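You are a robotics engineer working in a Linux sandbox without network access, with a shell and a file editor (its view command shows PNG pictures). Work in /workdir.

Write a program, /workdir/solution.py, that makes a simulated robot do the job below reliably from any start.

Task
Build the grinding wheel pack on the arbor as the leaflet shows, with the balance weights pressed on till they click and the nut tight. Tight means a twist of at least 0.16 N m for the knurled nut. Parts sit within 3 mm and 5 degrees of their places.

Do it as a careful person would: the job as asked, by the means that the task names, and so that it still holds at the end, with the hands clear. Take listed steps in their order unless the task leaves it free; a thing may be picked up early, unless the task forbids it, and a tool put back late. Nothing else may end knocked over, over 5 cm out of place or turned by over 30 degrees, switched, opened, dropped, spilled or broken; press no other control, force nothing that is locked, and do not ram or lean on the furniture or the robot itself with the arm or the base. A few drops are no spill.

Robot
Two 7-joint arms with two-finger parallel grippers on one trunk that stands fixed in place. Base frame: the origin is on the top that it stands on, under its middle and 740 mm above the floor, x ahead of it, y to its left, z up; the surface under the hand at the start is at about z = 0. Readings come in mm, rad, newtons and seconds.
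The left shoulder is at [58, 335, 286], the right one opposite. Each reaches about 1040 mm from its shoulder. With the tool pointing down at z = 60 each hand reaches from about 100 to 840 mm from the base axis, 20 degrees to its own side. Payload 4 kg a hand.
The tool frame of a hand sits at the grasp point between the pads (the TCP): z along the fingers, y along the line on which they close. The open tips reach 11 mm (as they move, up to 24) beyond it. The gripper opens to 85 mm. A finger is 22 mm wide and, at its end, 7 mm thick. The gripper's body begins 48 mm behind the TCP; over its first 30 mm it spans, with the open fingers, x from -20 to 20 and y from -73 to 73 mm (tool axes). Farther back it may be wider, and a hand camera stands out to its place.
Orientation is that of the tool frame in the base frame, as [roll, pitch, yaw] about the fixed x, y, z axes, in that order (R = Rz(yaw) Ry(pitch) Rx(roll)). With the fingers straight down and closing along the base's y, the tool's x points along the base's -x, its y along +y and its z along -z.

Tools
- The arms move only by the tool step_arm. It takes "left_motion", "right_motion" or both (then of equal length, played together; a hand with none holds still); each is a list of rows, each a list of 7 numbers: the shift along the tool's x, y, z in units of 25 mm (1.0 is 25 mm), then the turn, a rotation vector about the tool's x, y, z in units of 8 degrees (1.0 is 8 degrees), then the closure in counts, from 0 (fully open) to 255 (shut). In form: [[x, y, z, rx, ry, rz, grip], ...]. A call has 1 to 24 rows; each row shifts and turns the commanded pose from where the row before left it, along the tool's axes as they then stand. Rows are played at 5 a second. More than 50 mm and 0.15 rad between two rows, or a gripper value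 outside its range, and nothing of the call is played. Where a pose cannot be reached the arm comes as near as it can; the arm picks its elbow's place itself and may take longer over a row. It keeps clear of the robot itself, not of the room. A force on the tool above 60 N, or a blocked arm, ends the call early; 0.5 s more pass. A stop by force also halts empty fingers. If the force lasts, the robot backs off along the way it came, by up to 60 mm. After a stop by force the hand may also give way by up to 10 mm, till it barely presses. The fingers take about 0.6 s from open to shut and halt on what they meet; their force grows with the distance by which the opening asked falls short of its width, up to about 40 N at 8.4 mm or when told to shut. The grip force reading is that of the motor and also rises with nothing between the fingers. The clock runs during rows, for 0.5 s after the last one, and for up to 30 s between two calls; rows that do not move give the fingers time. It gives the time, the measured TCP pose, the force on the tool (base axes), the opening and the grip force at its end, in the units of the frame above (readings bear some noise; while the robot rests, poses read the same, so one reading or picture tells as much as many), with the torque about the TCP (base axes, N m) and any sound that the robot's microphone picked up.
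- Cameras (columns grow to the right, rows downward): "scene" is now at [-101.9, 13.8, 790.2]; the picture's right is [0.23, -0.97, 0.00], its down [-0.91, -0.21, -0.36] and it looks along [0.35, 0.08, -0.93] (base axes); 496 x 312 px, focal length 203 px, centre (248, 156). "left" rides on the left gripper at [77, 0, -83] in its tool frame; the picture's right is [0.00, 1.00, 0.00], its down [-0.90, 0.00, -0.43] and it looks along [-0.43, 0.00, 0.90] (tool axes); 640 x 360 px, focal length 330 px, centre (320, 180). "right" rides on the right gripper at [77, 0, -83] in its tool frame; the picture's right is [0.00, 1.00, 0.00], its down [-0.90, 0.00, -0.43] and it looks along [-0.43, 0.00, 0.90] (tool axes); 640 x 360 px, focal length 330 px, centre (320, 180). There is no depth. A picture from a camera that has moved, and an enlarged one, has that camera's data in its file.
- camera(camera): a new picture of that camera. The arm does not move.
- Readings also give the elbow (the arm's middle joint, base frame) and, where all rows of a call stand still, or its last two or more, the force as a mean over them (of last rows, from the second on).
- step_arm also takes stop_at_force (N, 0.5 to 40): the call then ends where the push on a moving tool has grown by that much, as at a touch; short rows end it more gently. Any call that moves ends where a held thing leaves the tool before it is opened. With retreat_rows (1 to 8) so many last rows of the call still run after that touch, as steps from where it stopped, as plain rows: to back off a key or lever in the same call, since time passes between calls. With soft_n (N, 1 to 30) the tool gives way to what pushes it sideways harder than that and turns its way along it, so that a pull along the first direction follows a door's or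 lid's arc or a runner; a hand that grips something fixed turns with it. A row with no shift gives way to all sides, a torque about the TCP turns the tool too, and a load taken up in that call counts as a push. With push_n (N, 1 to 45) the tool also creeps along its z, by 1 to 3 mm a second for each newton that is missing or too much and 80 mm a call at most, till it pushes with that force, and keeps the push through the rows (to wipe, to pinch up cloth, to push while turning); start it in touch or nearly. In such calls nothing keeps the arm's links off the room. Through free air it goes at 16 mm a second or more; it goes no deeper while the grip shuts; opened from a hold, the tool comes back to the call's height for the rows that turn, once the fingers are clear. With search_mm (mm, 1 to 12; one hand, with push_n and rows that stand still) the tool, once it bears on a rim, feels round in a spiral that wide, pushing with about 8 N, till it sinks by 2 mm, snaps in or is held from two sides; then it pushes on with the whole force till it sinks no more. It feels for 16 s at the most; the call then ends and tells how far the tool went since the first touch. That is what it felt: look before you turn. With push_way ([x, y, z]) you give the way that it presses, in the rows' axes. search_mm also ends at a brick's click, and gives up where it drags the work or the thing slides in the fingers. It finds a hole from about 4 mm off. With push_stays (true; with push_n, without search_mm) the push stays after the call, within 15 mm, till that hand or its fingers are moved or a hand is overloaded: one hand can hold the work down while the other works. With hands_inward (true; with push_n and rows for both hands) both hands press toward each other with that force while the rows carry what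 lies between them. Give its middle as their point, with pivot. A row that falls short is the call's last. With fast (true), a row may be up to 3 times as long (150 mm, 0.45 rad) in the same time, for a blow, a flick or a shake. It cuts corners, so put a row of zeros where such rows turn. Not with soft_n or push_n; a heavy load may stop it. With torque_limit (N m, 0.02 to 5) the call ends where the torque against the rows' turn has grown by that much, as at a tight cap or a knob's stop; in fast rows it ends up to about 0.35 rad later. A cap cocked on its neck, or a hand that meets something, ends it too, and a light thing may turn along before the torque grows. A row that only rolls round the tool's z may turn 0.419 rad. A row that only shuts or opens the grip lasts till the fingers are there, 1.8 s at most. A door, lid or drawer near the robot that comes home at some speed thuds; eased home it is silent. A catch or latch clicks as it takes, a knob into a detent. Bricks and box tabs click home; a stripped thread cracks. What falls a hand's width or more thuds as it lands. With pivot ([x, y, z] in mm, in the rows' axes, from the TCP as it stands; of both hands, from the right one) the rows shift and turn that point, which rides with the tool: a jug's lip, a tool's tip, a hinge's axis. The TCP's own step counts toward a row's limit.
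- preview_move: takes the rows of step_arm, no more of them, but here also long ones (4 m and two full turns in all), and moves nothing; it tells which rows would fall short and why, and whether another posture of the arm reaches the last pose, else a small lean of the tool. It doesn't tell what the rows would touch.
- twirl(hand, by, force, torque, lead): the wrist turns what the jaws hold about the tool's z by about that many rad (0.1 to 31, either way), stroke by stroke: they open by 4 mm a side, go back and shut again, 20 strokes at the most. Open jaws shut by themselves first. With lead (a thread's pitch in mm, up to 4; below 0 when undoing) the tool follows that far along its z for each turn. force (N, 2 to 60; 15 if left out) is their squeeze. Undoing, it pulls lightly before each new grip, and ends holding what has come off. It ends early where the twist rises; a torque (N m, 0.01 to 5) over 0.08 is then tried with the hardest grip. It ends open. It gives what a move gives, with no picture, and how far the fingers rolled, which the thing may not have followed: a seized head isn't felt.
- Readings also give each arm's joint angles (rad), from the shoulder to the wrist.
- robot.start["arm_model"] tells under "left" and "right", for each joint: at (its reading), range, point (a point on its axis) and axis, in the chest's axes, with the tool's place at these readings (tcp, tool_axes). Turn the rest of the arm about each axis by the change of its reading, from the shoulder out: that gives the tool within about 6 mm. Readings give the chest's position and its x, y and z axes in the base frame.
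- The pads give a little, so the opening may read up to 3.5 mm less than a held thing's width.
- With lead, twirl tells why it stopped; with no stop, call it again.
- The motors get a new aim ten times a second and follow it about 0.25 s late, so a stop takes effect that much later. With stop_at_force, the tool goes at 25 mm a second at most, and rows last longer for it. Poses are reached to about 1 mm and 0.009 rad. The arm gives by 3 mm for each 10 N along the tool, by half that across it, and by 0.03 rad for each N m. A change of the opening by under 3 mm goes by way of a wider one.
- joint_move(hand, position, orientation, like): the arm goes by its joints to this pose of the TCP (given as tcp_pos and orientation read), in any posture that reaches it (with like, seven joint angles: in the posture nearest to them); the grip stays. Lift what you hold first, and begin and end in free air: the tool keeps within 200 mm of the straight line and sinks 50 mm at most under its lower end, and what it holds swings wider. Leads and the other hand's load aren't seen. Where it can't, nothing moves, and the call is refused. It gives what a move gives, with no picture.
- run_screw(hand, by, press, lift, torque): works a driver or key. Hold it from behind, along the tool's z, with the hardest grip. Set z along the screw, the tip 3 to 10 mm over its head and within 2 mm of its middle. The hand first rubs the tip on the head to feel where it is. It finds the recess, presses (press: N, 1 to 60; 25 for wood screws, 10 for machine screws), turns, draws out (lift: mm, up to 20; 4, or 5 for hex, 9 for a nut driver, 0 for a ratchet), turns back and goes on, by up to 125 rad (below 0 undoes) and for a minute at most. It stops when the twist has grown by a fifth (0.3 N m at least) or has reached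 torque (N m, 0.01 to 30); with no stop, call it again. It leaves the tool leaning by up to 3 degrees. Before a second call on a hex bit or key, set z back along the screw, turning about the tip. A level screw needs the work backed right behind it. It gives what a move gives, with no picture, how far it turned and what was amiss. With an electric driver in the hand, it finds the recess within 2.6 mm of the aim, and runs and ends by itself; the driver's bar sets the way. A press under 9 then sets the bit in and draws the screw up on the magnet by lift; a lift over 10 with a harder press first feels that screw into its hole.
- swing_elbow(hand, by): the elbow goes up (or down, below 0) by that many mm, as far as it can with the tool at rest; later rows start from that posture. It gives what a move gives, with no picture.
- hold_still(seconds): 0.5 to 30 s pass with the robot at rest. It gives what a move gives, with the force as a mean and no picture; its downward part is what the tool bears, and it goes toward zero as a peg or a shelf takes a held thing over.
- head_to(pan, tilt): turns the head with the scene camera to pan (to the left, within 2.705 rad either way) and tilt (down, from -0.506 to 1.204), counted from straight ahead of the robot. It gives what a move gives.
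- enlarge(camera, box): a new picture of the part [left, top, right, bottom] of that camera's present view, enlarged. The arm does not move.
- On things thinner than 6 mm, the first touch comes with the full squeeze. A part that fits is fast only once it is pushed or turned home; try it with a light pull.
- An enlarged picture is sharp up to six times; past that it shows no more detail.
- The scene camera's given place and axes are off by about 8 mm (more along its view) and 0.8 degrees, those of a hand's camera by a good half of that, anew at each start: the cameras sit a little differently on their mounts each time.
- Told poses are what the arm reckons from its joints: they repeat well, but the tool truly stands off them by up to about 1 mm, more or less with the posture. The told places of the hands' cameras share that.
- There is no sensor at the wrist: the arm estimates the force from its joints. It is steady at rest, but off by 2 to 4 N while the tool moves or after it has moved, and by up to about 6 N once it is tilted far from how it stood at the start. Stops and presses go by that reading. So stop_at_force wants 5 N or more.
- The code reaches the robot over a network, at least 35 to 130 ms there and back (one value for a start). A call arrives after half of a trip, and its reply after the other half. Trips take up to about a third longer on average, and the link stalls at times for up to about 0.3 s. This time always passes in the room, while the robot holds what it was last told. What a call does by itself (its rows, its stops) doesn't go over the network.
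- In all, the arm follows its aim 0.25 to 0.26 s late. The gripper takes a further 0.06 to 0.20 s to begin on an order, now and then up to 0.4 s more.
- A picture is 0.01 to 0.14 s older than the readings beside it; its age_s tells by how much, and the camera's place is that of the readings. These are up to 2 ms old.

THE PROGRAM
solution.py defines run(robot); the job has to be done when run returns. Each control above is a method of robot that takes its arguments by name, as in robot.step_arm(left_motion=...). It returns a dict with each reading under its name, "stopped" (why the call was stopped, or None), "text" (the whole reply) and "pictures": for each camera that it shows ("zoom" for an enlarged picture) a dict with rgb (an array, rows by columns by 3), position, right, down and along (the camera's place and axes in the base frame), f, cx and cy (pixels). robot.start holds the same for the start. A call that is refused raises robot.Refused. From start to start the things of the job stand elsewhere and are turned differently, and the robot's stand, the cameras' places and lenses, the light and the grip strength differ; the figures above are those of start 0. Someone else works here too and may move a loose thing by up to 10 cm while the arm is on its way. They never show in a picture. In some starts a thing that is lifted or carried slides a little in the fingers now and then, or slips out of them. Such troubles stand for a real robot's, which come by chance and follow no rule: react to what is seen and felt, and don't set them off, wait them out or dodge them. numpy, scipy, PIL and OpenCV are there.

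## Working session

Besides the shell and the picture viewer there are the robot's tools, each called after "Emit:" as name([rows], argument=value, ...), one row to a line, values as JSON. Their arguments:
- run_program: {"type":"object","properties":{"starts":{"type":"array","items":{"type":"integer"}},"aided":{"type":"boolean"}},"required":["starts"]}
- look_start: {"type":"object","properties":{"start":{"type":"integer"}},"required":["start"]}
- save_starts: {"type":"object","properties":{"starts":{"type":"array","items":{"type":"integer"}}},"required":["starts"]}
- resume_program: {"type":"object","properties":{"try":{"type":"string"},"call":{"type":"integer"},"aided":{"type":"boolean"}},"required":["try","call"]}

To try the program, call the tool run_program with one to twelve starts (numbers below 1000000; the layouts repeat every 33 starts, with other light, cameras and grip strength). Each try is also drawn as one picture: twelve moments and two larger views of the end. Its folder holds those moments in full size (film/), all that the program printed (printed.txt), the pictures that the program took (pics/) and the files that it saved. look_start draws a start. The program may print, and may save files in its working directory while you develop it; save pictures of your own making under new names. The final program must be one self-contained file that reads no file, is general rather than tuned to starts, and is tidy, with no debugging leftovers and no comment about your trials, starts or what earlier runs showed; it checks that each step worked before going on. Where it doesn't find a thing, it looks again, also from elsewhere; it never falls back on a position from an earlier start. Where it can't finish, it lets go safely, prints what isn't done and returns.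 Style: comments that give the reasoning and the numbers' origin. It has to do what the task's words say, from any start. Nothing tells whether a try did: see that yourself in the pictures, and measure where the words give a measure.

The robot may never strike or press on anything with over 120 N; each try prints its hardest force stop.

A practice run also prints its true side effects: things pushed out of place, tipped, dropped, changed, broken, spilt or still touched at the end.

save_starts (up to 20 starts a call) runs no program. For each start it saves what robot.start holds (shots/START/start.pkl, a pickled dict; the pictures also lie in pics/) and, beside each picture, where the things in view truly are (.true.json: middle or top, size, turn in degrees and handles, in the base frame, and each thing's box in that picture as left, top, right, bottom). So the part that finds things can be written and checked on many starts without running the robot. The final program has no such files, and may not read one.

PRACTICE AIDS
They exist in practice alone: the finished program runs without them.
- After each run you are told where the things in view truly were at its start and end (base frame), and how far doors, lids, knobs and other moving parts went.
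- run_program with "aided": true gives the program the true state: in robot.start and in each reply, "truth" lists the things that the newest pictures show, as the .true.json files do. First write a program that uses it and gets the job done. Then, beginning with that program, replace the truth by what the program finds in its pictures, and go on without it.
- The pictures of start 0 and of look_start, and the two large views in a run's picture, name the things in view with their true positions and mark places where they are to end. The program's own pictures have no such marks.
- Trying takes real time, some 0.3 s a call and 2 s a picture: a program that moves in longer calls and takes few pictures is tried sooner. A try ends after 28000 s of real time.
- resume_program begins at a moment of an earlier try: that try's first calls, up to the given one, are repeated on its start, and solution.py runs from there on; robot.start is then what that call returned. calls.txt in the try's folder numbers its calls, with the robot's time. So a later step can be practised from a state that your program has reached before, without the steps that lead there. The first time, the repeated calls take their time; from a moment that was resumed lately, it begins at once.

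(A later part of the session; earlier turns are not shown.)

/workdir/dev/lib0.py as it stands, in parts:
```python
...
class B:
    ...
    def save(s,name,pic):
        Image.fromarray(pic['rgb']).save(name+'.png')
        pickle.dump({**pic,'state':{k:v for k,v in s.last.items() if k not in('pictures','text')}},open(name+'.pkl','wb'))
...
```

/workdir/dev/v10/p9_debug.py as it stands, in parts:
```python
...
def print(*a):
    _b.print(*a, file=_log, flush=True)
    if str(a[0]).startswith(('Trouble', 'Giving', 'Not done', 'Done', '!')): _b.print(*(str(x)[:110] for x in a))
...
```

```bash
cd /workdir; for s in 327 331; do echo == $s; awk '{print $1,$2,$4}' runs/049_start$s/calls.txt | tr '\n' ';' | cut -c1-7000; echo; done
```

```text
== 327
1 3.2 step_arm;2 7.6 joint_move;3 12.0 joint_move;4 13.3 step_arm;5 17.8 joint_move;6 22.4 joint_move;7 22.4 camera;8 22.6 camera;9 23.7 head_to;10 23.8 camera;11 23.9 enlarge;12 23.9 enlarge;13 24.0 enlarge;14 24.1 enlarge;15 24.2 enlarge;16 24.3 enlarge;17 24.3 enlarge;18 24.4 enlarge;19 24.5 enlarge;20 24.6 enlarge;21 24.6 enlarge;22 24.7 enlarge;23 24.8 enlarge;24 24.9 enlarge;25 24.9 enlarge;26 30.0 enlarge;27 30.4 enlarge;28 35.0 joint_move;29 39.3 joint_move;30 40.4 step_arm;31 40.5 camera;32 40.7 enlarge;33 40.9 enlarge;34 42.6 step_arm;35 44.1 step_arm;36 44.1 enlarge;37 45.7 step_arm;38 47.1 step_arm;39 47.2 enlarge;40 49.0 joint_move;41 50.6 joint_move;42 50.7 enlarge;43 50.8 enlarge;44 52.2 step_arm;45 52.2 enlarge;46 53.0 step_arm;47 53.1 enlarge;48 53.9 step_arm;49 54.0 enlarge;50 58.7 step_arm;51 60.0 step_arm;52 62.0 step_arm;53 62.8 step_arm;54 62.8 enlarge;55 65.9 joint_move;56 70.2 joint_move;57 71.1 step_arm;58 71.2 camera;59 71.6 enlarge;60 71.8 enlarge;61 73.5 step_arm;62 75.1 step_arm;63 75.1 enlarge;64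 76.9 step_arm;65 78.2 step_arm;66 78.3 enlarge;67 80.9 joint_move;68 82.2 joint_move;69 82.2 enlarge;70 82.4 enlarge;71 83.7 step_arm;72 83.7 enlarge;73 88.6 step_arm;74 89.8 step_arm;75 91.5 step_arm;76 91.6 enlarge;77 95.2 joint_move;78 96.3 step_arm;79 96.4 camera;80 96.7 enlarge;81 96.8 enlarge;82 98.8 step_arm;83 100.5 step_arm;84 100.5 enlarge;85 102.2 step_arm;86 103.6 step_arm;87 103.7 enlarge;88 106.5 joint_move;89 106.5 enlarge;90 106.7 enlarge;91 108.0 step_arm;92 108.1 enlarge;93 112.0 step_arm;94 113.5 step_arm;95 115.1 step_arm;96 115.9 step_arm;97 116.0 enlarge;98 118.9 joint_move;99 122.7 joint_move;100 123.7 step_arm;101 123.7 camera;102 124.0 enlarge;103 124.3 enlarge;104 125.9 step_arm;105 127.5 step_arm;106 127.6 enlarge;107 129.4 step_arm;108 130.8 step_arm;109 130.8 enlarge;110 136.6 joint_move;111 136.7 enlarge;112 136.8 enlarge;113 138.2 step_arm;114 138.2 enlarge;115 142.2 step_arm;116 143.4 step_arm;117 144.9 step_arm;118 145.0 enlarge;119 149.0 joint_move;120 150.2 step_arm;121 150.2 camera;122 150.5 enlarge;123 153.4 enlarge;124 155.1 step_arm;125 156.6 step_arm;126 156.6 enlarge;127 158.3 step_arm;128 159.7 step_arm;129 159.8 enlarge;130 162.1 joint_move;131 164.1 joint_move;132 164.2 enlarge;133 164.3 enlarge;134 165.7 step_arm;135 165.7 enlarge;136 169.1 step_arm;137 170.1 step_arm;138 171.5 step_arm;139 171.6 enlarge;140 176.1 joint_move;141 177.2 step_arm;142 177.3 camera;143 177.5 enlarge;144 177.8 enlarge;145 182.8 step_arm;146 184.4 step_arm;147 184.5 enlarge;148 186.0 step_arm;149 187.5 step_arm;150 187.6 enlarge;151 191.7 joint_move;152 196.9 joint_move;153 197.0 enlarge;154 197.1 enlarge;155 198.5 step_arm;156 198.6 enlarge;157 200.8 step_arm;158 202.3 step_arm;159 204.3 step_arm;160 206.2 joint_move;161 207.9 joint_move;162 207.9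 enlarge;163 208.1 enlarge;164 209.4 step_arm;165 209.5 enlarge;166 211.7 step_arm;167 213.2 step_arm;168 215.4 step_arm;169 219.0 joint_move;170 223.9 joint_move;171 224.0 enlarge;172 224.1 enlarge;173 226.3 step_arm;174 226.3 enlarge;175 227.9 step_arm;176 228.0 enlarge;177 228.8 step_arm;178 228.9 enlarge;179 231.5 step_arm;180 232.9 step_arm;181 234.2 step_arm;182 235.0 step_arm;183 235.1 enlarge;184 239.0 joint_move;185 239.7 step_arm;186 239.8 camera;187 240.0 enlarge;188 240.4 enlarge;189 241.9 step_arm;190 243.8 step_arm;191 243.8 enlarge;192 245.6 step_arm;193 246.9 step_arm;194 247.0 enlarge;195 251.5 joint_move;196 251.6 enlarge;197 251.8 enlarge;198 253.1 step_arm;199 253.2 enlarge;200 255.4 step_arm;201 256.6 step_arm;202 258.1 step_arm;203 259.3 step_arm;204 260.1 step_arm;205 260.1 enlarge;206 261.9 joint_move;207 263.1 step_arm;208 263.1 camera;209 263.4 enlarge;210 263.6 enlarge;211 265.3 step_arm;212 266.9 step_arm;213 267.0 enlarge;214 268.2 step_arm;215 269.6 step_arm;216 269.6 enlarge;217 274.8 joint_move;218 279.4 joint_move;219 283.2 joint_move;220 283.3 enlarge;221 283.5 enlarge;222 283.9 enlarge;223 285.5 step_arm;224 285.5 enlarge;225 290.5 step_arm;226 291.5 step_arm;227 292.6 step_arm;228 293.4 step_arm;229 293.5 enlarge;230 293.8 enlarge;231 299.8 joint_move;232 301.5 joint_move;233 302.2 step_arm;234 302.3 camera;235 302.5 enlarge;236 302.7 enlarge;237 304.3 step_arm;238 306.0 step_arm;239 306.1 enlarge;240 307.3 step_arm;241 308.6 step_arm;242 308.7 enlarge;243 312.1 joint_move;244 314.3 joint_move;245 314.4 enlarge;246 314.6 enlarge;247 314.9 enlarge;248 316.7 step_arm;249 316.8 enlarge;250 321.7 step_arm;251 322.8 step_arm;252 324.0 step_arm;253 324.8 step_arm;254 324.9 enlarge;255 325.3 enlarge;256 329.5 joint_move;257 331.2 joint_move;258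 331.9 step_arm;259 332.0 camera;260 332.2 enlarge;261 332.3 enlarge;262 333.7 step_arm;263 335.4 step_arm;264 335.4 enlarge;265 336.6 step_arm;266 338.0 step_arm;267 338.1 enlarge;268 343.6 joint_move;269 346.3 joint_move;270 346.3 enlarge;271 346.5 enlarge;272 346.8 enlarge;273 348.3 step_arm;274 348.4 enlarge;275 349.2 step_arm;276 349.3 enlarge;277 350.3 step_arm;278 350.3 enlarge;279 350.4 enlarge;280 351.4 step_arm;281 351.5 enlarge;282 355.5 step_arm;283 356.6 step_arm;284 357.9 step_arm;285 358.7 step_arm;286 358.8 enlarge;287 359.1 enlarge;288 362.1 joint_move;289 363.7 joint_move;290 364.7 step_arm;291 364.8 camera;292 365.1 enlarge;293 365.3 enlarge;294 368.6 step_arm;295 370.9 step_arm;296 371.0 enlarge;297 372.3 step_arm;298 373.6 step_arm;299 373.7 enlarge;300 376.3 joint_move;301 376.4 enlarge;302 376.5 enlarge;303 378.0 step_arm;304 378.1 enlarge;305 379.0 step_arm;306 379.1 enlarge;307 381.5 step_arm;308 381.6 enlarge;309 445.0 twirl;310 445.1 enlarge;311 504.7 twirl;312 504.7 enlarge;313 505.6 step_arm;314 559.1 twirl;315 559.2 enlarge;316 571.1 twirl;317 572.4 step_arm;318 573.9 step_arm;319 574.8 step_arm;320 580.7 joint_move;

== 331
1 3.2 step_arm;2 7.6 joint_move;3 12.1 joint_move;4 13.5 step_arm;5 17.8 joint_move;6 22.1 joint_move;7 22.1 camera;8 22.2 camera;9 23.4 head_to;10 23.5 camera;11 23.5 enlarge;12 23.6 enlarge;13 23.7 enlarge;14 23.7 enlarge;15 23.8 enlarge;16 23.9 enlarge;17 23.9 enlarge;18 24.0 enlarge;19 24.1 enlarge;20 24.1 enlarge;21 24.2 enlarge;22 24.2 enlarge;23 24.3 enlarge;24 24.4 enlarge;25 29.0 enlarge;26 29.3 enlarge;27 29.5 camera;28 29.6 enlarge;29 29.7 enlarge;30 29.7 enlarge;31 29.8 enlarge;32 29.9 enlarge;33 30.0 enlarge;34 30.0 enlarge;35 32.8 enlarge;36 33.0 enlarge;37 39.2 joint_move;38 40.3 step_arm;39 40.4 camera;40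 40.7 enlarge;41 40.9 enlarge;42 42.5 step_arm;43 43.9 step_arm;44 44.0 enlarge;45 45.2 step_arm;46 46.6 step_arm;47 46.6 enlarge;48 53.2 joint_move;49 55.4 joint_move;50 55.4 enlarge;51 55.6 enlarge;52 56.9 step_arm;53 57.0 enlarge;54 57.8 step_arm;55 57.9 enlarge;56 58.7 step_arm;57 58.8 enlarge;58 63.8 step_arm;59 64.7 step_arm;60 66.5 step_arm;61 66.5 enlarge;62 72.3 joint_move;63 73.3 step_arm;64 73.3 camera;65 73.6 enlarge;66 73.8 enlarge;67 75.6 step_arm;68 77.2 step_arm;69 77.2 enlarge;70 78.9 step_arm;71 80.3 step_arm;72 80.3 enlarge;73 83.2 joint_move;74 85.9 joint_move;75 86.0 enlarge;76 86.1 enlarge;77 87.4 step_arm;78 87.5 enlarge;79 92.2 step_arm;80 93.2 step_arm;81 94.9 step_arm;82 95.0 enlarge;83 99.5 joint_move;84 102.2 joint_move;85 103.1 step_arm;86 103.2 camera;87 103.4 enlarge;88 106.6 enlarge;89 108.3 step_arm;90 109.8 step_arm;91 109.9 enlarge;92 111.5 step_arm;93 112.8 step_arm;94 112.9 enlarge;95 118.7 joint_move;96 118.8 enlarge;97 118.9 enlarge;98 120.2 step_arm;99 120.2 enlarge;100 124.4 step_arm;101 125.4 step_arm;102 127.0 step_arm;103 127.0 enlarge;104 129.1 joint_move;105 130.1 step_arm;106 130.1 camera;107 130.3 enlarge;108 130.6 enlarge;109 132.1 step_arm;110 133.8 step_arm;111 133.9 enlarge;112 135.6 step_arm;113 137.0 step_arm;114 137.0 enlarge;115 139.5 joint_move;116 141.6 joint_move;117 141.6 enlarge;118 141.8 enlarge;119 143.2 step_arm;120 143.3 enlarge;121 145.5 step_arm;122 148.0 step_arm;123 149.6 step_arm;124 151.3 step_arm;125 152.1 step_arm;126 152.1 enlarge;127 158.2 joint_move;128 162.3 joint_move;129 163.5 step_arm;130 163.5 camera;131 163.7 enlarge;132 163.9 enlarge;133 165.3 step_arm;134 166.8 step_arm;135 166.9 enlarge;136 168.4 step_arm;137 169.8 step_arm;138 169.9 enlarge;139 174.2 joint_move;140 179.8 joint_move;141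 179.9 enlarge;142 180.0 enlarge;143 181.4 step_arm;144 181.5 enlarge;145 184.5 step_arm;146 185.8 step_arm;147 187.2 step_arm;148 188.0 step_arm;149 188.0 enlarge;150 189.6 joint_move;151 191.1 joint_move;152 192.0 step_arm;153 192.1 camera;154 192.4 enlarge;155 195.7 enlarge;156 199.8 step_arm;157 201.5 step_arm;158 201.5 enlarge;159 203.1 step_arm;160 204.6 step_arm;161 204.7 enlarge;162 206.6 joint_move;163 208.0 joint_move;164 208.1 enlarge;165 208.2 enlarge;166 209.5 step_arm;167 209.6 enlarge;168 210.4 step_arm;169 210.5 enlarge;170 211.3 step_arm;171 211.4 enlarge;172 213.7 step_arm;173 215.0 step_arm;174 217.0 step_arm;175 218.7 joint_move;176 220.1 joint_move;177 220.2 enlarge;178 220.3 enlarge;179 221.7 step_arm;180 221.7 enlarge;181 222.6 step_arm;182 222.6 enlarge;183 224.7 step_arm;184 226.2 step_arm;185 228.1 step_arm;186 231.7 joint_move;187 234.1 joint_move;188 234.1 enlarge;189 234.3 enlarge;190 235.8 step_arm;191 236.0 enlarge;192 236.2 enlarge;193 236.3 enlarge;194 237.1 step_arm;195 237.2 enlarge;196 237.3 enlarge;197 237.4 enlarge;198 239.5 step_arm;199 241.1 step_arm;200 242.5 step_arm;201 244.0 step_arm;202 244.8 step_arm;203 244.8 enlarge;204 250.0 joint_move;205 253.8 joint_move;206 257.6 joint_move;207 258.6 step_arm;208 258.6 camera;209 258.9 enlarge;210 259.3 enlarge;211 260.9 step_arm;212 262.7 step_arm;213 262.7 enlarge;214 264.5 step_arm;215 265.8 step_arm;216 265.9 enlarge;217 269.3 joint_move;218 270.9 joint_move;219 271.0 enlarge;220 271.2 enlarge;221 272.6 step_arm;222 272.6 enlarge;223 275.2 step_arm;224 276.4 step_arm;225 277.5 step_arm;226 277.6 enlarge;227 280.8 joint_move;228 285.2 joint_move;229 286.4 step_arm;230 286.4 camera;231 286.7 enlarge;232 286.8 enlarge;233 288.4 step_arm;234 290.1 step_arm;235 290.2 enlarge;236 291.4 step_arm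;237 292.7 step_arm;238 292.8 enlarge;239 296.6 joint_move;240 300.2 joint_move;241 300.3 enlarge;242 300.4 enlarge;243 300.8 enlarge;244 302.3 step_arm;245 302.4 enlarge;246 303.2 step_arm;247 303.3 enlarge;248 304.1 step_arm;249 304.1 enlarge;250 308.0 step_arm;251 309.0 step_arm;252 310.1 step_arm;253 310.9 step_arm;254 311.0 enlarge;255 311.3 enlarge;256 318.0 joint_move;257 321.2 joint_move;258 324.3 joint_move;259 325.7 step_arm;260 325.7 camera;261 325.9 enlarge;262 326.1 enlarge;263 327.5 step_arm;264 329.2 step_arm;265 329.2 enlarge;266 330.4 step_arm;267 331.8 step_arm;268 331.8 enlarge;269 334.4 joint_move;270 334.5 enlarge;271 334.6 enlarge;272 334.9 enlarge;273 336.7 step_arm;274 336.7 enlarge;275 340.7 step_arm;276 342.9 step_arm;277 343.9 step_arm;278 345.0 step_arm;279 345.8 step_arm;280 345.9 enlarge;281 346.2 enlarge;282 350.3 joint_move;283 353.3 joint_move;284 357.2 joint_move;285 361.1 joint_move;286 361.9 step_arm;287 362.0 camera;288 362.2 enlarge;289 362.3 enlarge;290 363.8 step_arm;291 365.5 step_arm;292 365.5 enlarge;293 366.7 step_arm;294 368.1 step_arm;295 368.1 enlarge;296 371.1 joint_move;297 372.4 joint_move;298 372.4 enlarge;299 372.6 enlarge;300 372.9 enlarge;301 374.5 step_arm;302 374.6 enlarge;303 375.4 step_arm;304 375.4 enlarge;305 376.2 step_arm;306 376.3 enlarge;307 380.3 step_arm;308 381.4 step_arm;309 382.6 step_arm;310 383.4 step_arm;311 383.4 enlarge;312 383.8 enlarge;313 389.0 joint_move;314 390.2 step_arm;315 390.2 camera;316 390.4 enlarge;317 390.7 enlarge;318 394.0 step_arm;319 396.3 step_arm;320 396.4 enlarge;321 397.6 step_arm;322 399.0 step_arm;323 399.1 enlarge;324 401.4 joint_move;325 403.0 joint_move;326 403.0 enlarge;327 403.2 enlarge;328 404.6 step_arm;329 404.7 enlarge;330 407.6 step_arm;331 407.7 enlarge;332 470.9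 twirl;333 471.0 enlarge;334 531.1 twirl;335 531.2 enlarge;336 585.0 twirl;337 585.1 enlarge;338 597.6 twirl;339 598.9 step_arm;340 600.2 step_arm;341 601.2 step_arm;342 607.5 joint_move;
```

```bash
cd /workdir; cat > dev/sheet_calls.py <<'E'
import sys,glob,json
from PIL import Image, ImageDraw
d,out,lo,hi=sys.argv[1],sys.argv[2],int(sys.argv[3]),int(sys.argv[4])
calls=[l.split() for l in open(d+'/calls.txt') if l[0].isdigit()]
fs=sorted(glob.glob(d+'/pics/*.png'))
print(len(fs),[f.split('/')[-1] for f in fs[:8]])
sel=[f for f in fs if lo<=int(f.split('/')[-1][:3])<=hi]
n=len(sel); cols=4; rows=(n+cols-1)//cols
W=Image.new('RGB',(cols*400,rows*228))
for i,f in enumerate(sel):
    im=Image.open(f).convert('RGB'); im.thumbnail((398,226)); ImageDraw.Draw(im).text((2,2),f.split('/')[-1],fill=(255,255,0)); W.paste(im,((i%cols)*400,(i//cols)*228))
W.save(out)
E
python3 dev/sheet_calls.py runs/049_start327 dev/c327.png 160 212; python3 dev/sheet_calls.py runs/049_start331 dev/c331.png 172 232; cat runs/049_start327/pics/$(ls runs/049_start327/pics | grep json | sed -n 70p)
```

```text
146 ['000_left.png', '000_right.png', '000_scene.png', '010_left.png', '011_right.png', '013_scene.png', '014_zoom.png', '015_zoom.png']
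160 ['000_left.png', '000_right.png', '000_scene.png', '010_left.png', '011_right.png', '013_scene.png', '014_zoom.png', '015_zoom.png']
{"position": [586.9, -12.3, 301.7], "right": [0.7108, -0.7033, -0.0035], "down": [-0.6941, -0.7008, -0.165], "along": [0.1137, 0.1197, -0.9863], "f": 1559.1, "cx": 247.2, "cy": -127.9, "age_s": 0.027}
```

View /workdir/dev/c327.png

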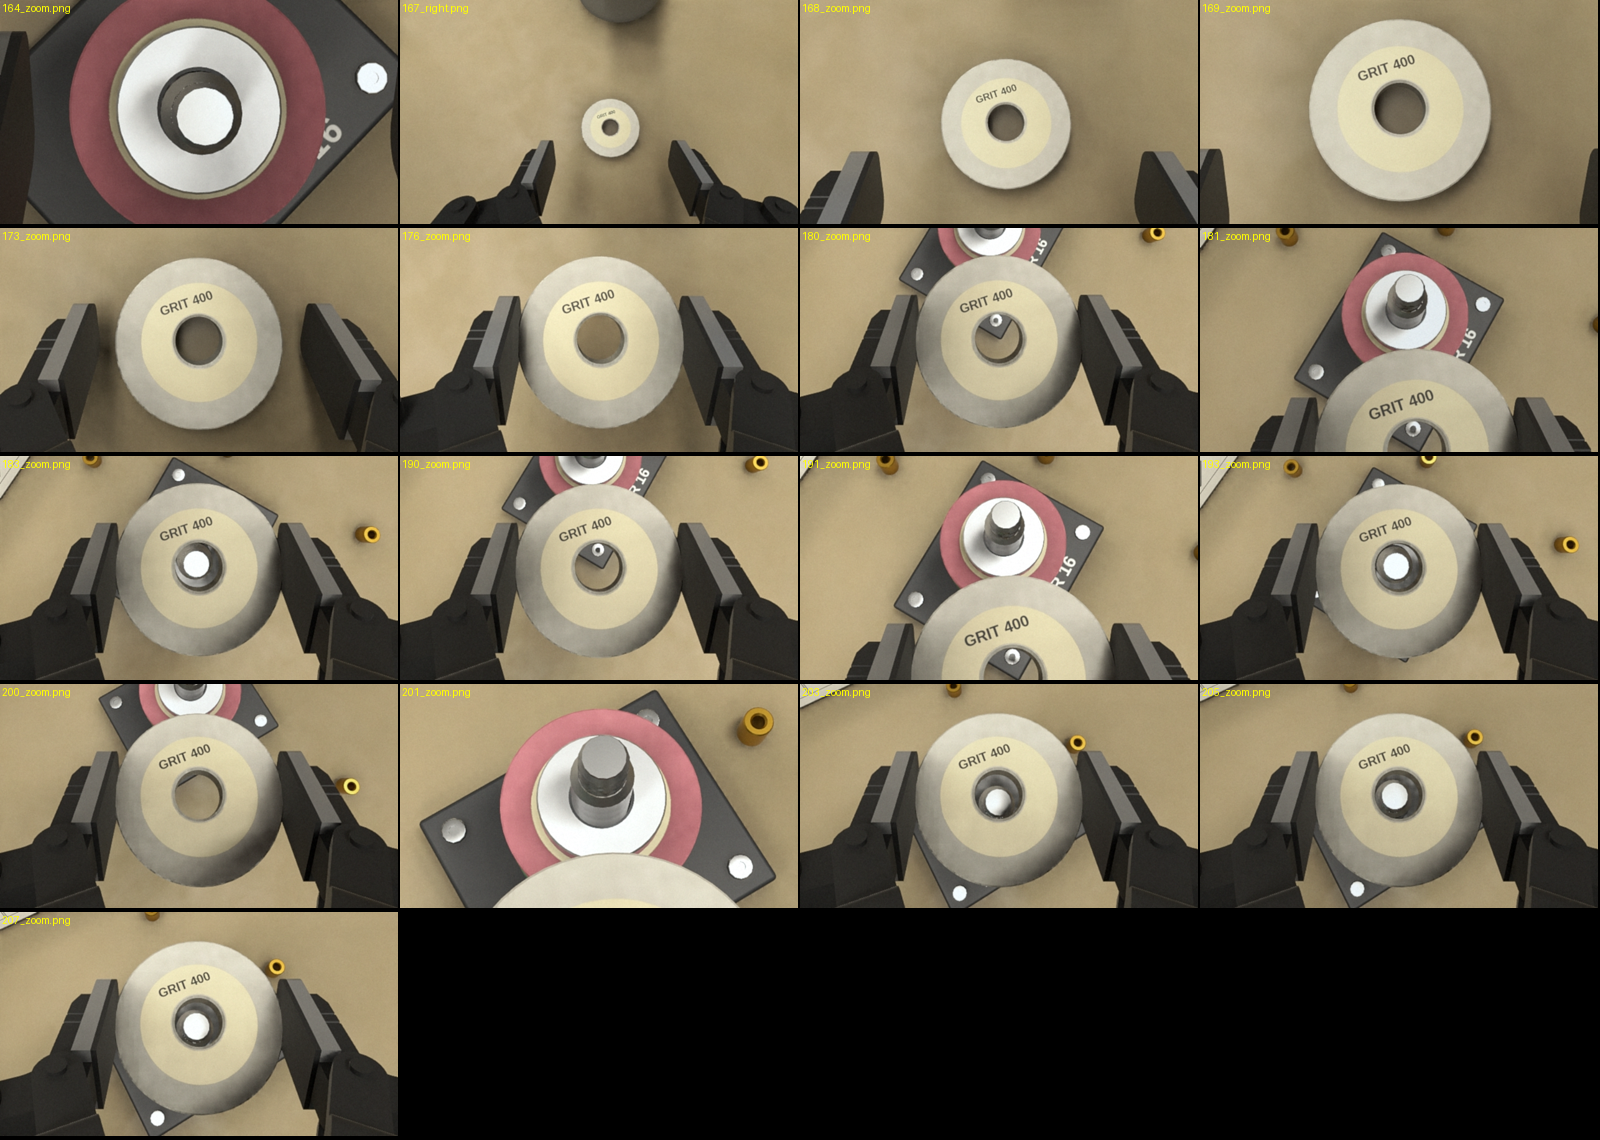

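View /workdir/dev/c331.png

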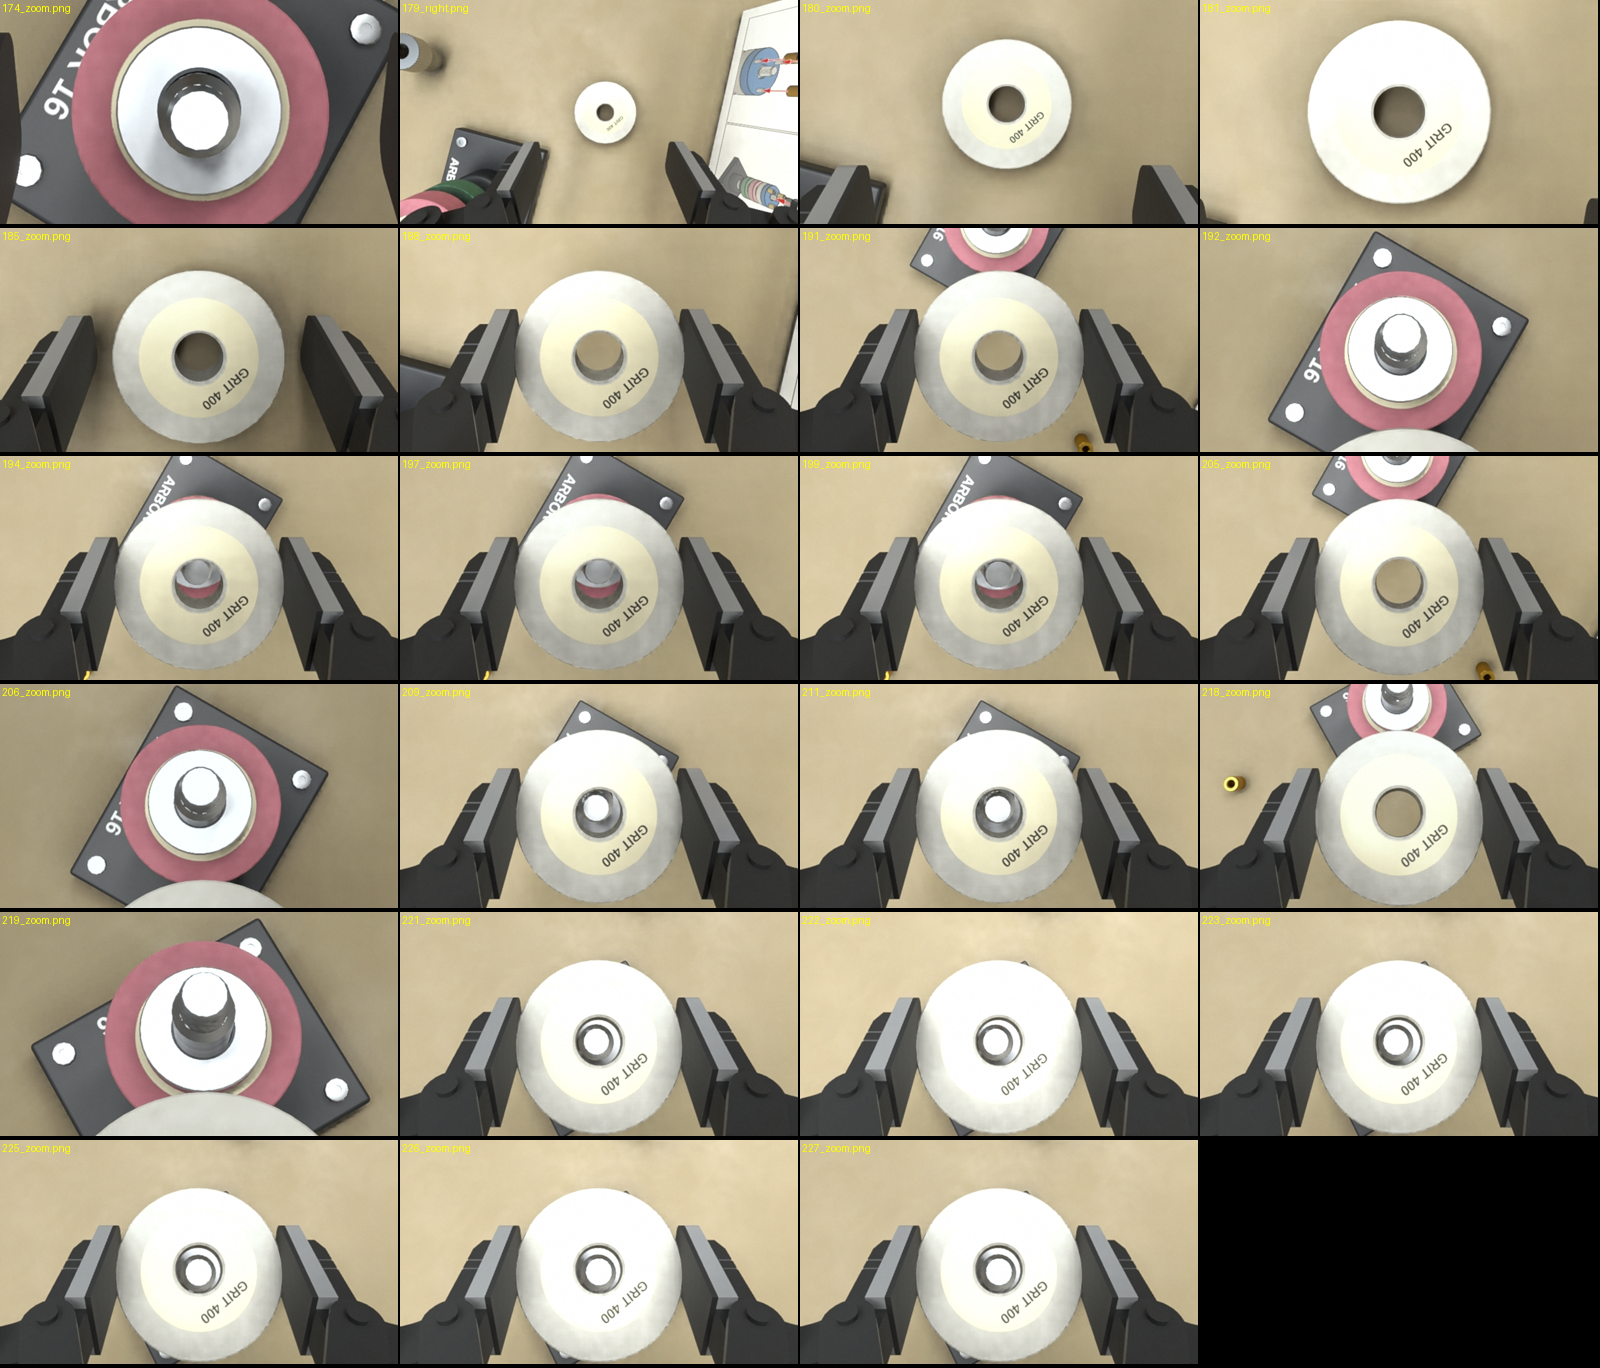

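```bash
cd /workdir; grep -n "^def \|^class \|    def " solution.py | cut -c1-130
```

```text
31:class Trouble(Exception):
35:class GiveUp(Exception):
44:class Kind:
56:    def __repr__(self):
60:def ring(name, radius, height, bore=8.25, mouth=9.05, label=(), **more):
97:class Thing:
114:    def laid(self, spot, lean=0.0, heading=0.0):
120:    def flipped(self):
123:    def apart(self, other):
126:    def overlaps(self, other, margin):
129:    def pieces(self):
134:    def spin_in(self, axes):
140:class World:
153:    def stack_top(self):
156:    def leaflet_distance(self, points):
164:    def hulls(self):
173:    def missing(self, kind):
178:    def pin(self, number):
182:    def pack(self):
196:def unit(v):
200:def wrap(angle, period=2 * np.pi):
204:def level(heading):
209:def heading_of(vector):
213:def rims(pieces):
220:def turn(vector):
224:def about(axis, angle):
235:def tool_axes(heading, tilt):
240:def tip_reach(gap):
248:def split_zyz(m):
257:class Arm:
260:    def __init__(self, model, chest):
277:    def frames(self, joints):
285:    def forward(self, joints):
292:    def span(self, tcp, axes):
296:    def inverse(self, tcp, axes, swivel):
315:    def slack(self, joints):
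335:def finger_balls(gap):
345:def rod_distance(points, a, b):
351:class Room:
358:    def __init__(self, world, hand, floor=0.0, but=None, idle_joints=None):
377:    def distance(self, points):
396:    def hand_clearance(self, tcp, axes, extra):
403:    def arm_clearance(self, joints):
414:    def clearance(self, joints, extra):
423:def lookup(image, pixels):
431:def log_colour(rgb, damping=12):
436:def edge_field(log, knee=0.025):
449:class View:
458:    def of(cls, picture, eye=None, axes=None):
466:    def size(self):
469:    def project(self, points):
473:    def margin(self, pixels):
477:    def slide(self, points, z):
482:class Plan:
485:    def __init__(self, views, middle, half, z, step):
503:    def circles(self, radius):
512:    def peaks(self, score, least, apart):
517:    def read(self, image, spots):
521:    def ring(self, middle, inner, outer):
527:def outline(pieces, eye, screens=()):
559:class Fit:
566:    def score(self):
571:def better_fit(*fits):
575:def best_shift(log, pixels, normals, shares, reach, shrink):
589:def edge_offsets(log, pixels, normals, expected, width):
604:def fit(view, model, at, axes, give, reach):
613:    def pose(change):
616:    def draw(change, points):
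653:def finger_outline(gap):
674:def fit_mount(picture, gap):
686:def tint(log):
691:def table_colour(view):
697:def is_table(log, table):
702:def find_plate(plan, table):
735:def find_leaflet(view, table, arbor):
737:    def on_face(us, ss):
749:    def score(places):
770:def by_colour(shape, face):
786:def find_parts(plan, table):
820:def odd_patches(plan, table, hulls):
835:def fit_thing(view, thing, give, reach):
839:    def model(eye):
847:def find_pins(view, flange):
855:def settle(thing):
869:def has_colour(view, thing, table):
882:def find_pose(view, guess, reach):
889:    def best(things, give, reach):
933:class Load:
944:    def planned(cls, thing, tilt):
954:    def turning(cls, thing, tilt, lean, rest, past=8.0, aside=0.0):
967:    def by_ends(cls, thing, side, aside, past):
976:    def covered(self):
984:    def poses(self, feet, frames):
989:    def upright(self, feet, headings):
992:    def picks(self, headings):
1000:    def balls(self):
1006:def onward_grasps(thing):
1019:def shifting_grasps(thing):
1033:class Options:
1039:    def best(self):
1044:def rate(room, hand, headings, tcps, axes, gap):
1051:    def count(poses):
1076:def route(room, start, goal, extra):
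1085:    def free(a, b, samples):
1091:    def surely_free(path):
1095:    def length(*path):
1124:def legs(arm, start, goal):
1139:class Slipped(Trouble):
1142:    def __init__(self, kind, spot):
1147:class Declined(Trouble):
1151:class Link:
1154:    def __init__(self, robot):
1158:    def __call__(self, tool, **arguments):
1168:    def picture(self, camera):
1171:    def enlarged(self, camera, wide, low, high):
1179:class Hand:
1180:    def __init__(self, link, side):
1197:    def axes(self):
1201:    def foot(self):
1206:    def parked(self):
1209:    def act(self, tool, **arguments):
1217:    def rows(self, rows, **options):
1221:    def rest(self, count=3, **options):
1224:    def move(self, tcp, axes=None, step=20.0, **options):
1236:    def go(self, tcp, axes=None, step=20.0):
1245:    def open_to(self, gap):
1249:    def twirl(self, by, torque, **options):
1255:    def travel(self, room, goal):
1266:    def follow(self, path):
1271:    def swing(self, joints, halvings=3):
1288:    def camera_pose(self):
1292:    def view(self, points=None, border=6.0):
1304:    def view_of(self, thing, reach):
1309:    def sees(self, points):
1315:    def measure(self, pieces, at, axes, give, reach, screens=(), past_fingers=False, spins=(0.0,)):
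1317:        def model(eye):
1340:class Seat:
1348:class Choice:
1358:class Job:
1359:    def __init__(self, robot):
1371:    def travel(self, hand, joints):
1375:    def park(self, hand):
1381:    def is_real(self, thing, eye):
1386:    def note(self, things, eye, doubt):
1406:    def close_look(self, hand, guess, reach, least):
1423:    def seek_fallen(self, hand, plan, kind):
1450:    def scan(self, hand=None, wanted=None):
1479:    def survey(self):
1510:    def hover(self, spot, turned=0.0):
1526:    def look_at(self, spot, wanted, turned=0.0):
1530:    def find(self, kind):
1532:        def from_parked(hand):
1555:    def inspect(self, hand, thing):
1568:        def is_double(other):
1579:    def review(self, things):
1594:    def measure_load(self, hand):
1612:    def measure_pack(self, hand, by_pins):
1634:    def way_up(self, thing, axes):
1640:    def table_options(self, hand, load, place, headings, tcp, axes):
1646:    def seat_options(self, hand, load, seat, headings=HEADINGS):
1654:    def choices(self, thing, seat, grasps=onward_grasps):
1680:    def choose(self, things, seat):
1687:    def rests(self, hand):
1701:    def pick(self, hand, load, heading):
1735:    def let_go(self, hand, height):
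1742:    def set_down(self, hand, seat=None):
1760:    def fetch(self, seat):
1785:    def line_up(self, hand, seat):
1814:    def lower(self, hand, foot, force, step=20.0):
1820:    def put_disc(self):
1841:    def press_on(self, hand, foot):
1863:    def true_up(self, hand, load):
1878:    def put_weight(self):
1894:    def put_nut(self):
1905:    def reach_nut(self):
1930:    def tighten(self):
1956:    def back_off(self):
1966:    def steps_left(self):
1975:    def build(self):
1998:    def withdraw(self):
2008:def run(robot):
```

```bash
cd /workdir; awk '/def measure_load/,/def pick/' solution.py | head -120
```

```text
    def measure_load(self, hand):
        """Measures how the part sits in the fingers now; it may have slid or turned."""
        load, kind = hand.load, hand.load.thing.kind
        # The pads fix it along the line on which they close, and let it turn about that line.
        give = [3, 1, 2, 0.01, 0.08, 0.1 if kind.pins else STILL]
        found = Fit(hand.foot, hand.axes @ load.axes, 0.0)
        for _ in range(3):      # one that has slid far is caught up with in steps
            if found.support < 0.65:
                found = better_fit(found, hand.measure(load.thing.pieces(), found.at, found.axes, give, 7))
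        if found.support < kind.support:
            raise Trouble(f"the {kind.name} does not sit in the fingers as it should")
        # The line of sight is measured well, the distance along it only by the part's size, to
        # some 18 mm / radius.  So the old distance stands unless the part has visibly shifted.
        sight, shift = unit(hand.foot - hand.camera_pose[0]), found.at - hand.foot
        if np.linalg.norm(np.cross(shift, sight)) < 1.2 and abs(shift @ sight) < 18 / kind.radius:
            found.at -= sight * (shift @ sight)
        load.at, load.axes = (found.at - hand.tcp) @ hand.axes, hand.axes.T @ found.axes

    def measure_pack(self, hand, by_pins):
        """The pack's pose as this hand sees it past its load, which shares the errors of its own place."""
        world = self.world
        give = [world.doubt + 2, world.doubt + 2, 1, 0.003, 0.003, 0.03]    # it stands square on the table
        pieces = world.pack()
        screens = [(hand.load.thing.kind, hand.foot - world.arbor)] if hand.load else []
        found = hand.measure(pieces, world.arbor, np.eye(3), give, world.doubt + 4, screens, past_fingers=True)
        if found.support < 0.3:     # a wrong fit finds less; with the pale cream wheel on top, half is usual
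            raise Trouble("the pack does not look as it should")
        world.arbor, world.doubt = found.at * (1, 1, 0), 0.0
        if by_pins:
            # The balance flange turns freely on the shaft, and one fit reaches only some 2 degrees round.
            foot = found.at + (found.axes[:, 2] - UP) * world.stack_top
            pins = hand.measure(pieces[-3:], foot, np.eye(3), [0.5, 0.5, 0.5, STILL, STILL, 0.1], 1,
                                pieces[:-3] + screens, past_fingers=True, spins=np.arange(-15, 16, 3) * DEG)
            if pins.support > 0.6:      # with all of them 3 degrees off, a fit finds about that much
                world.pin_angle += heading_of(pins.axes[:, 0])
                return pins
        return found

    # -- Choosing hand and grasp --------------------------------------------------------

    def way_up(self, thing, axes):
        """The way to and from a part, per mm of height: straight up, but along the fingers near the pack."""
        from_axis = np.linalg.norm((thing.middle - self.world.arbor)[:2])
        under = thing.floor < COLLAR_Z - 5 and from_axis < 50 + thing.reach
        return axes[..., 2] / np.minimum(axes[..., 2:, 2], -0.5) if under else UP

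    def table_options(self, hand, load, place, headings, tcp, axes):
        """Picking up or setting down: from a view of the place, to 25 mm over it, then down."""
        over = tcp + 25 * self.way_up(place, axes)
        return rate(Room(self.world, hand, place.floor, but=load.thing), hand, headings,
                    np.stack([over - 60 * axes[..., 2], over, tcp]), axes, load.opening)

    def seat_options(self, hand, load, seat, headings=HEADINGS):
        """Seating: from a view of the seat past the part, over the seat, then down."""
        foot = self.world.arbor + seat.offset
        aside = foot * (1, 1, 0) + (TIP_Z + 14) * UP - (load.gap / 2 + 26) * level(headings)
        feet = np.stack(np.broadcast_arrays(aside, foot * (1, 1, 0) + seat.entry * UP, foot))
        return rate(Room(self.world, hand, foot[2], but=load.thing), hand, headings,
                    *load.upright(feet, headings), load.opening)

    def choices(self, thing, seat, grasps=onward_grasps):
        """The best way for each hand and grasp to pick up a part and, if it is to, to seat it."""
        for hand, (load, extra) in product(self.hands, grasps(thing)):
            tcp, axes, raised = load.picks(HEADINGS)
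            slant = abs(axes[:, 2, 1])      # the fingers have to close within 12 degrees of level
            fits = (raised < 5) & (slant < 0.21) & (axes[:, 2, 2] < -0.45)
            if not fits.any():
                continue
            picks = self.table_options(hand, load, thing, HEADINGS, tcp, axes)
            cost = np.where(fits, picks.cost + raised + 20 * slant + extra, np.inf)
            if load.rest is None and cost.min() < np.inf:
                seating = self.seat_options(hand, load, seat).cost
                if thing.kind.pins:
                    # Its pins have to end at set headings, so pick and seating go in pairs.
                    shift = round((self.world.front - thing.spin) / HEADINGS[1])
                    cost += np.tile(np.roll(seating, -shift).reshape(3, -1).min(0), 3)
                else:
                    cost += seating.min()
            # A hand that is already there, to within 13 degrees and 45 mm, had best go on.
            ready = ((axes * hand.axes).sum((1, 2)) > 2.95) & (
                np.linalg.norm(tcp + 25 * self.way_up(thing, axes) - 60 * axes[..., 2] - hand.tcp, axis=1) < 45)
            cost += 1.0 * (hand.parked and not hand.other.parked) - 5.0 * ready
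            if cost.min() < np.inf:
                i = cost.argmin()
                yield Choice(cost[i], hand, load, HEADINGS[i], picks.joints[i], ready[i])

    def choose(self, things, seat):
        for grasps in (onward_grasps, shifting_grasps):
            choices = [choice for thing in things for choice in self.choices(thing, seat, grasps)]
            if choices:
                return min(choices, key=lambda choice: choice.cost)
        return None

    def rests(self, hand):
        """(part, posture) for free places round the arbor where this hand can set its load down."""
        load, thing = hand.load, hand.load.thing
        # Far enough from the pack for the hand, and with room for a finger and more all round.
        spots = np.vstack([self.world.arbor + radius * level(HEADINGS) for radius in (130, 170)])
        spots = spots[Room(self.world, hand).distance(spots) > thing.kind.radius + 45]
        for spot in sorted(spots, key=lambda spot: np.linalg.norm(spot - hand.tcp)):
            places = [thing.laid(spot, load.rest or 0.0, heading) for heading in HEADINGS]
            poses = load.poses(np.array([p.at for p in places]), np.array([p.axes for p in places]))
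            options = self.table_options(hand, load, places[0], HEADINGS, *poses)
            yield from ((places[i], options.joints[i]) for i in options.cost.argsort()[:6] if options.cost[i] < 15)

    # -- Handling -----------------------------------------------------------------------

    def pick(self, hand, load, heading):
```

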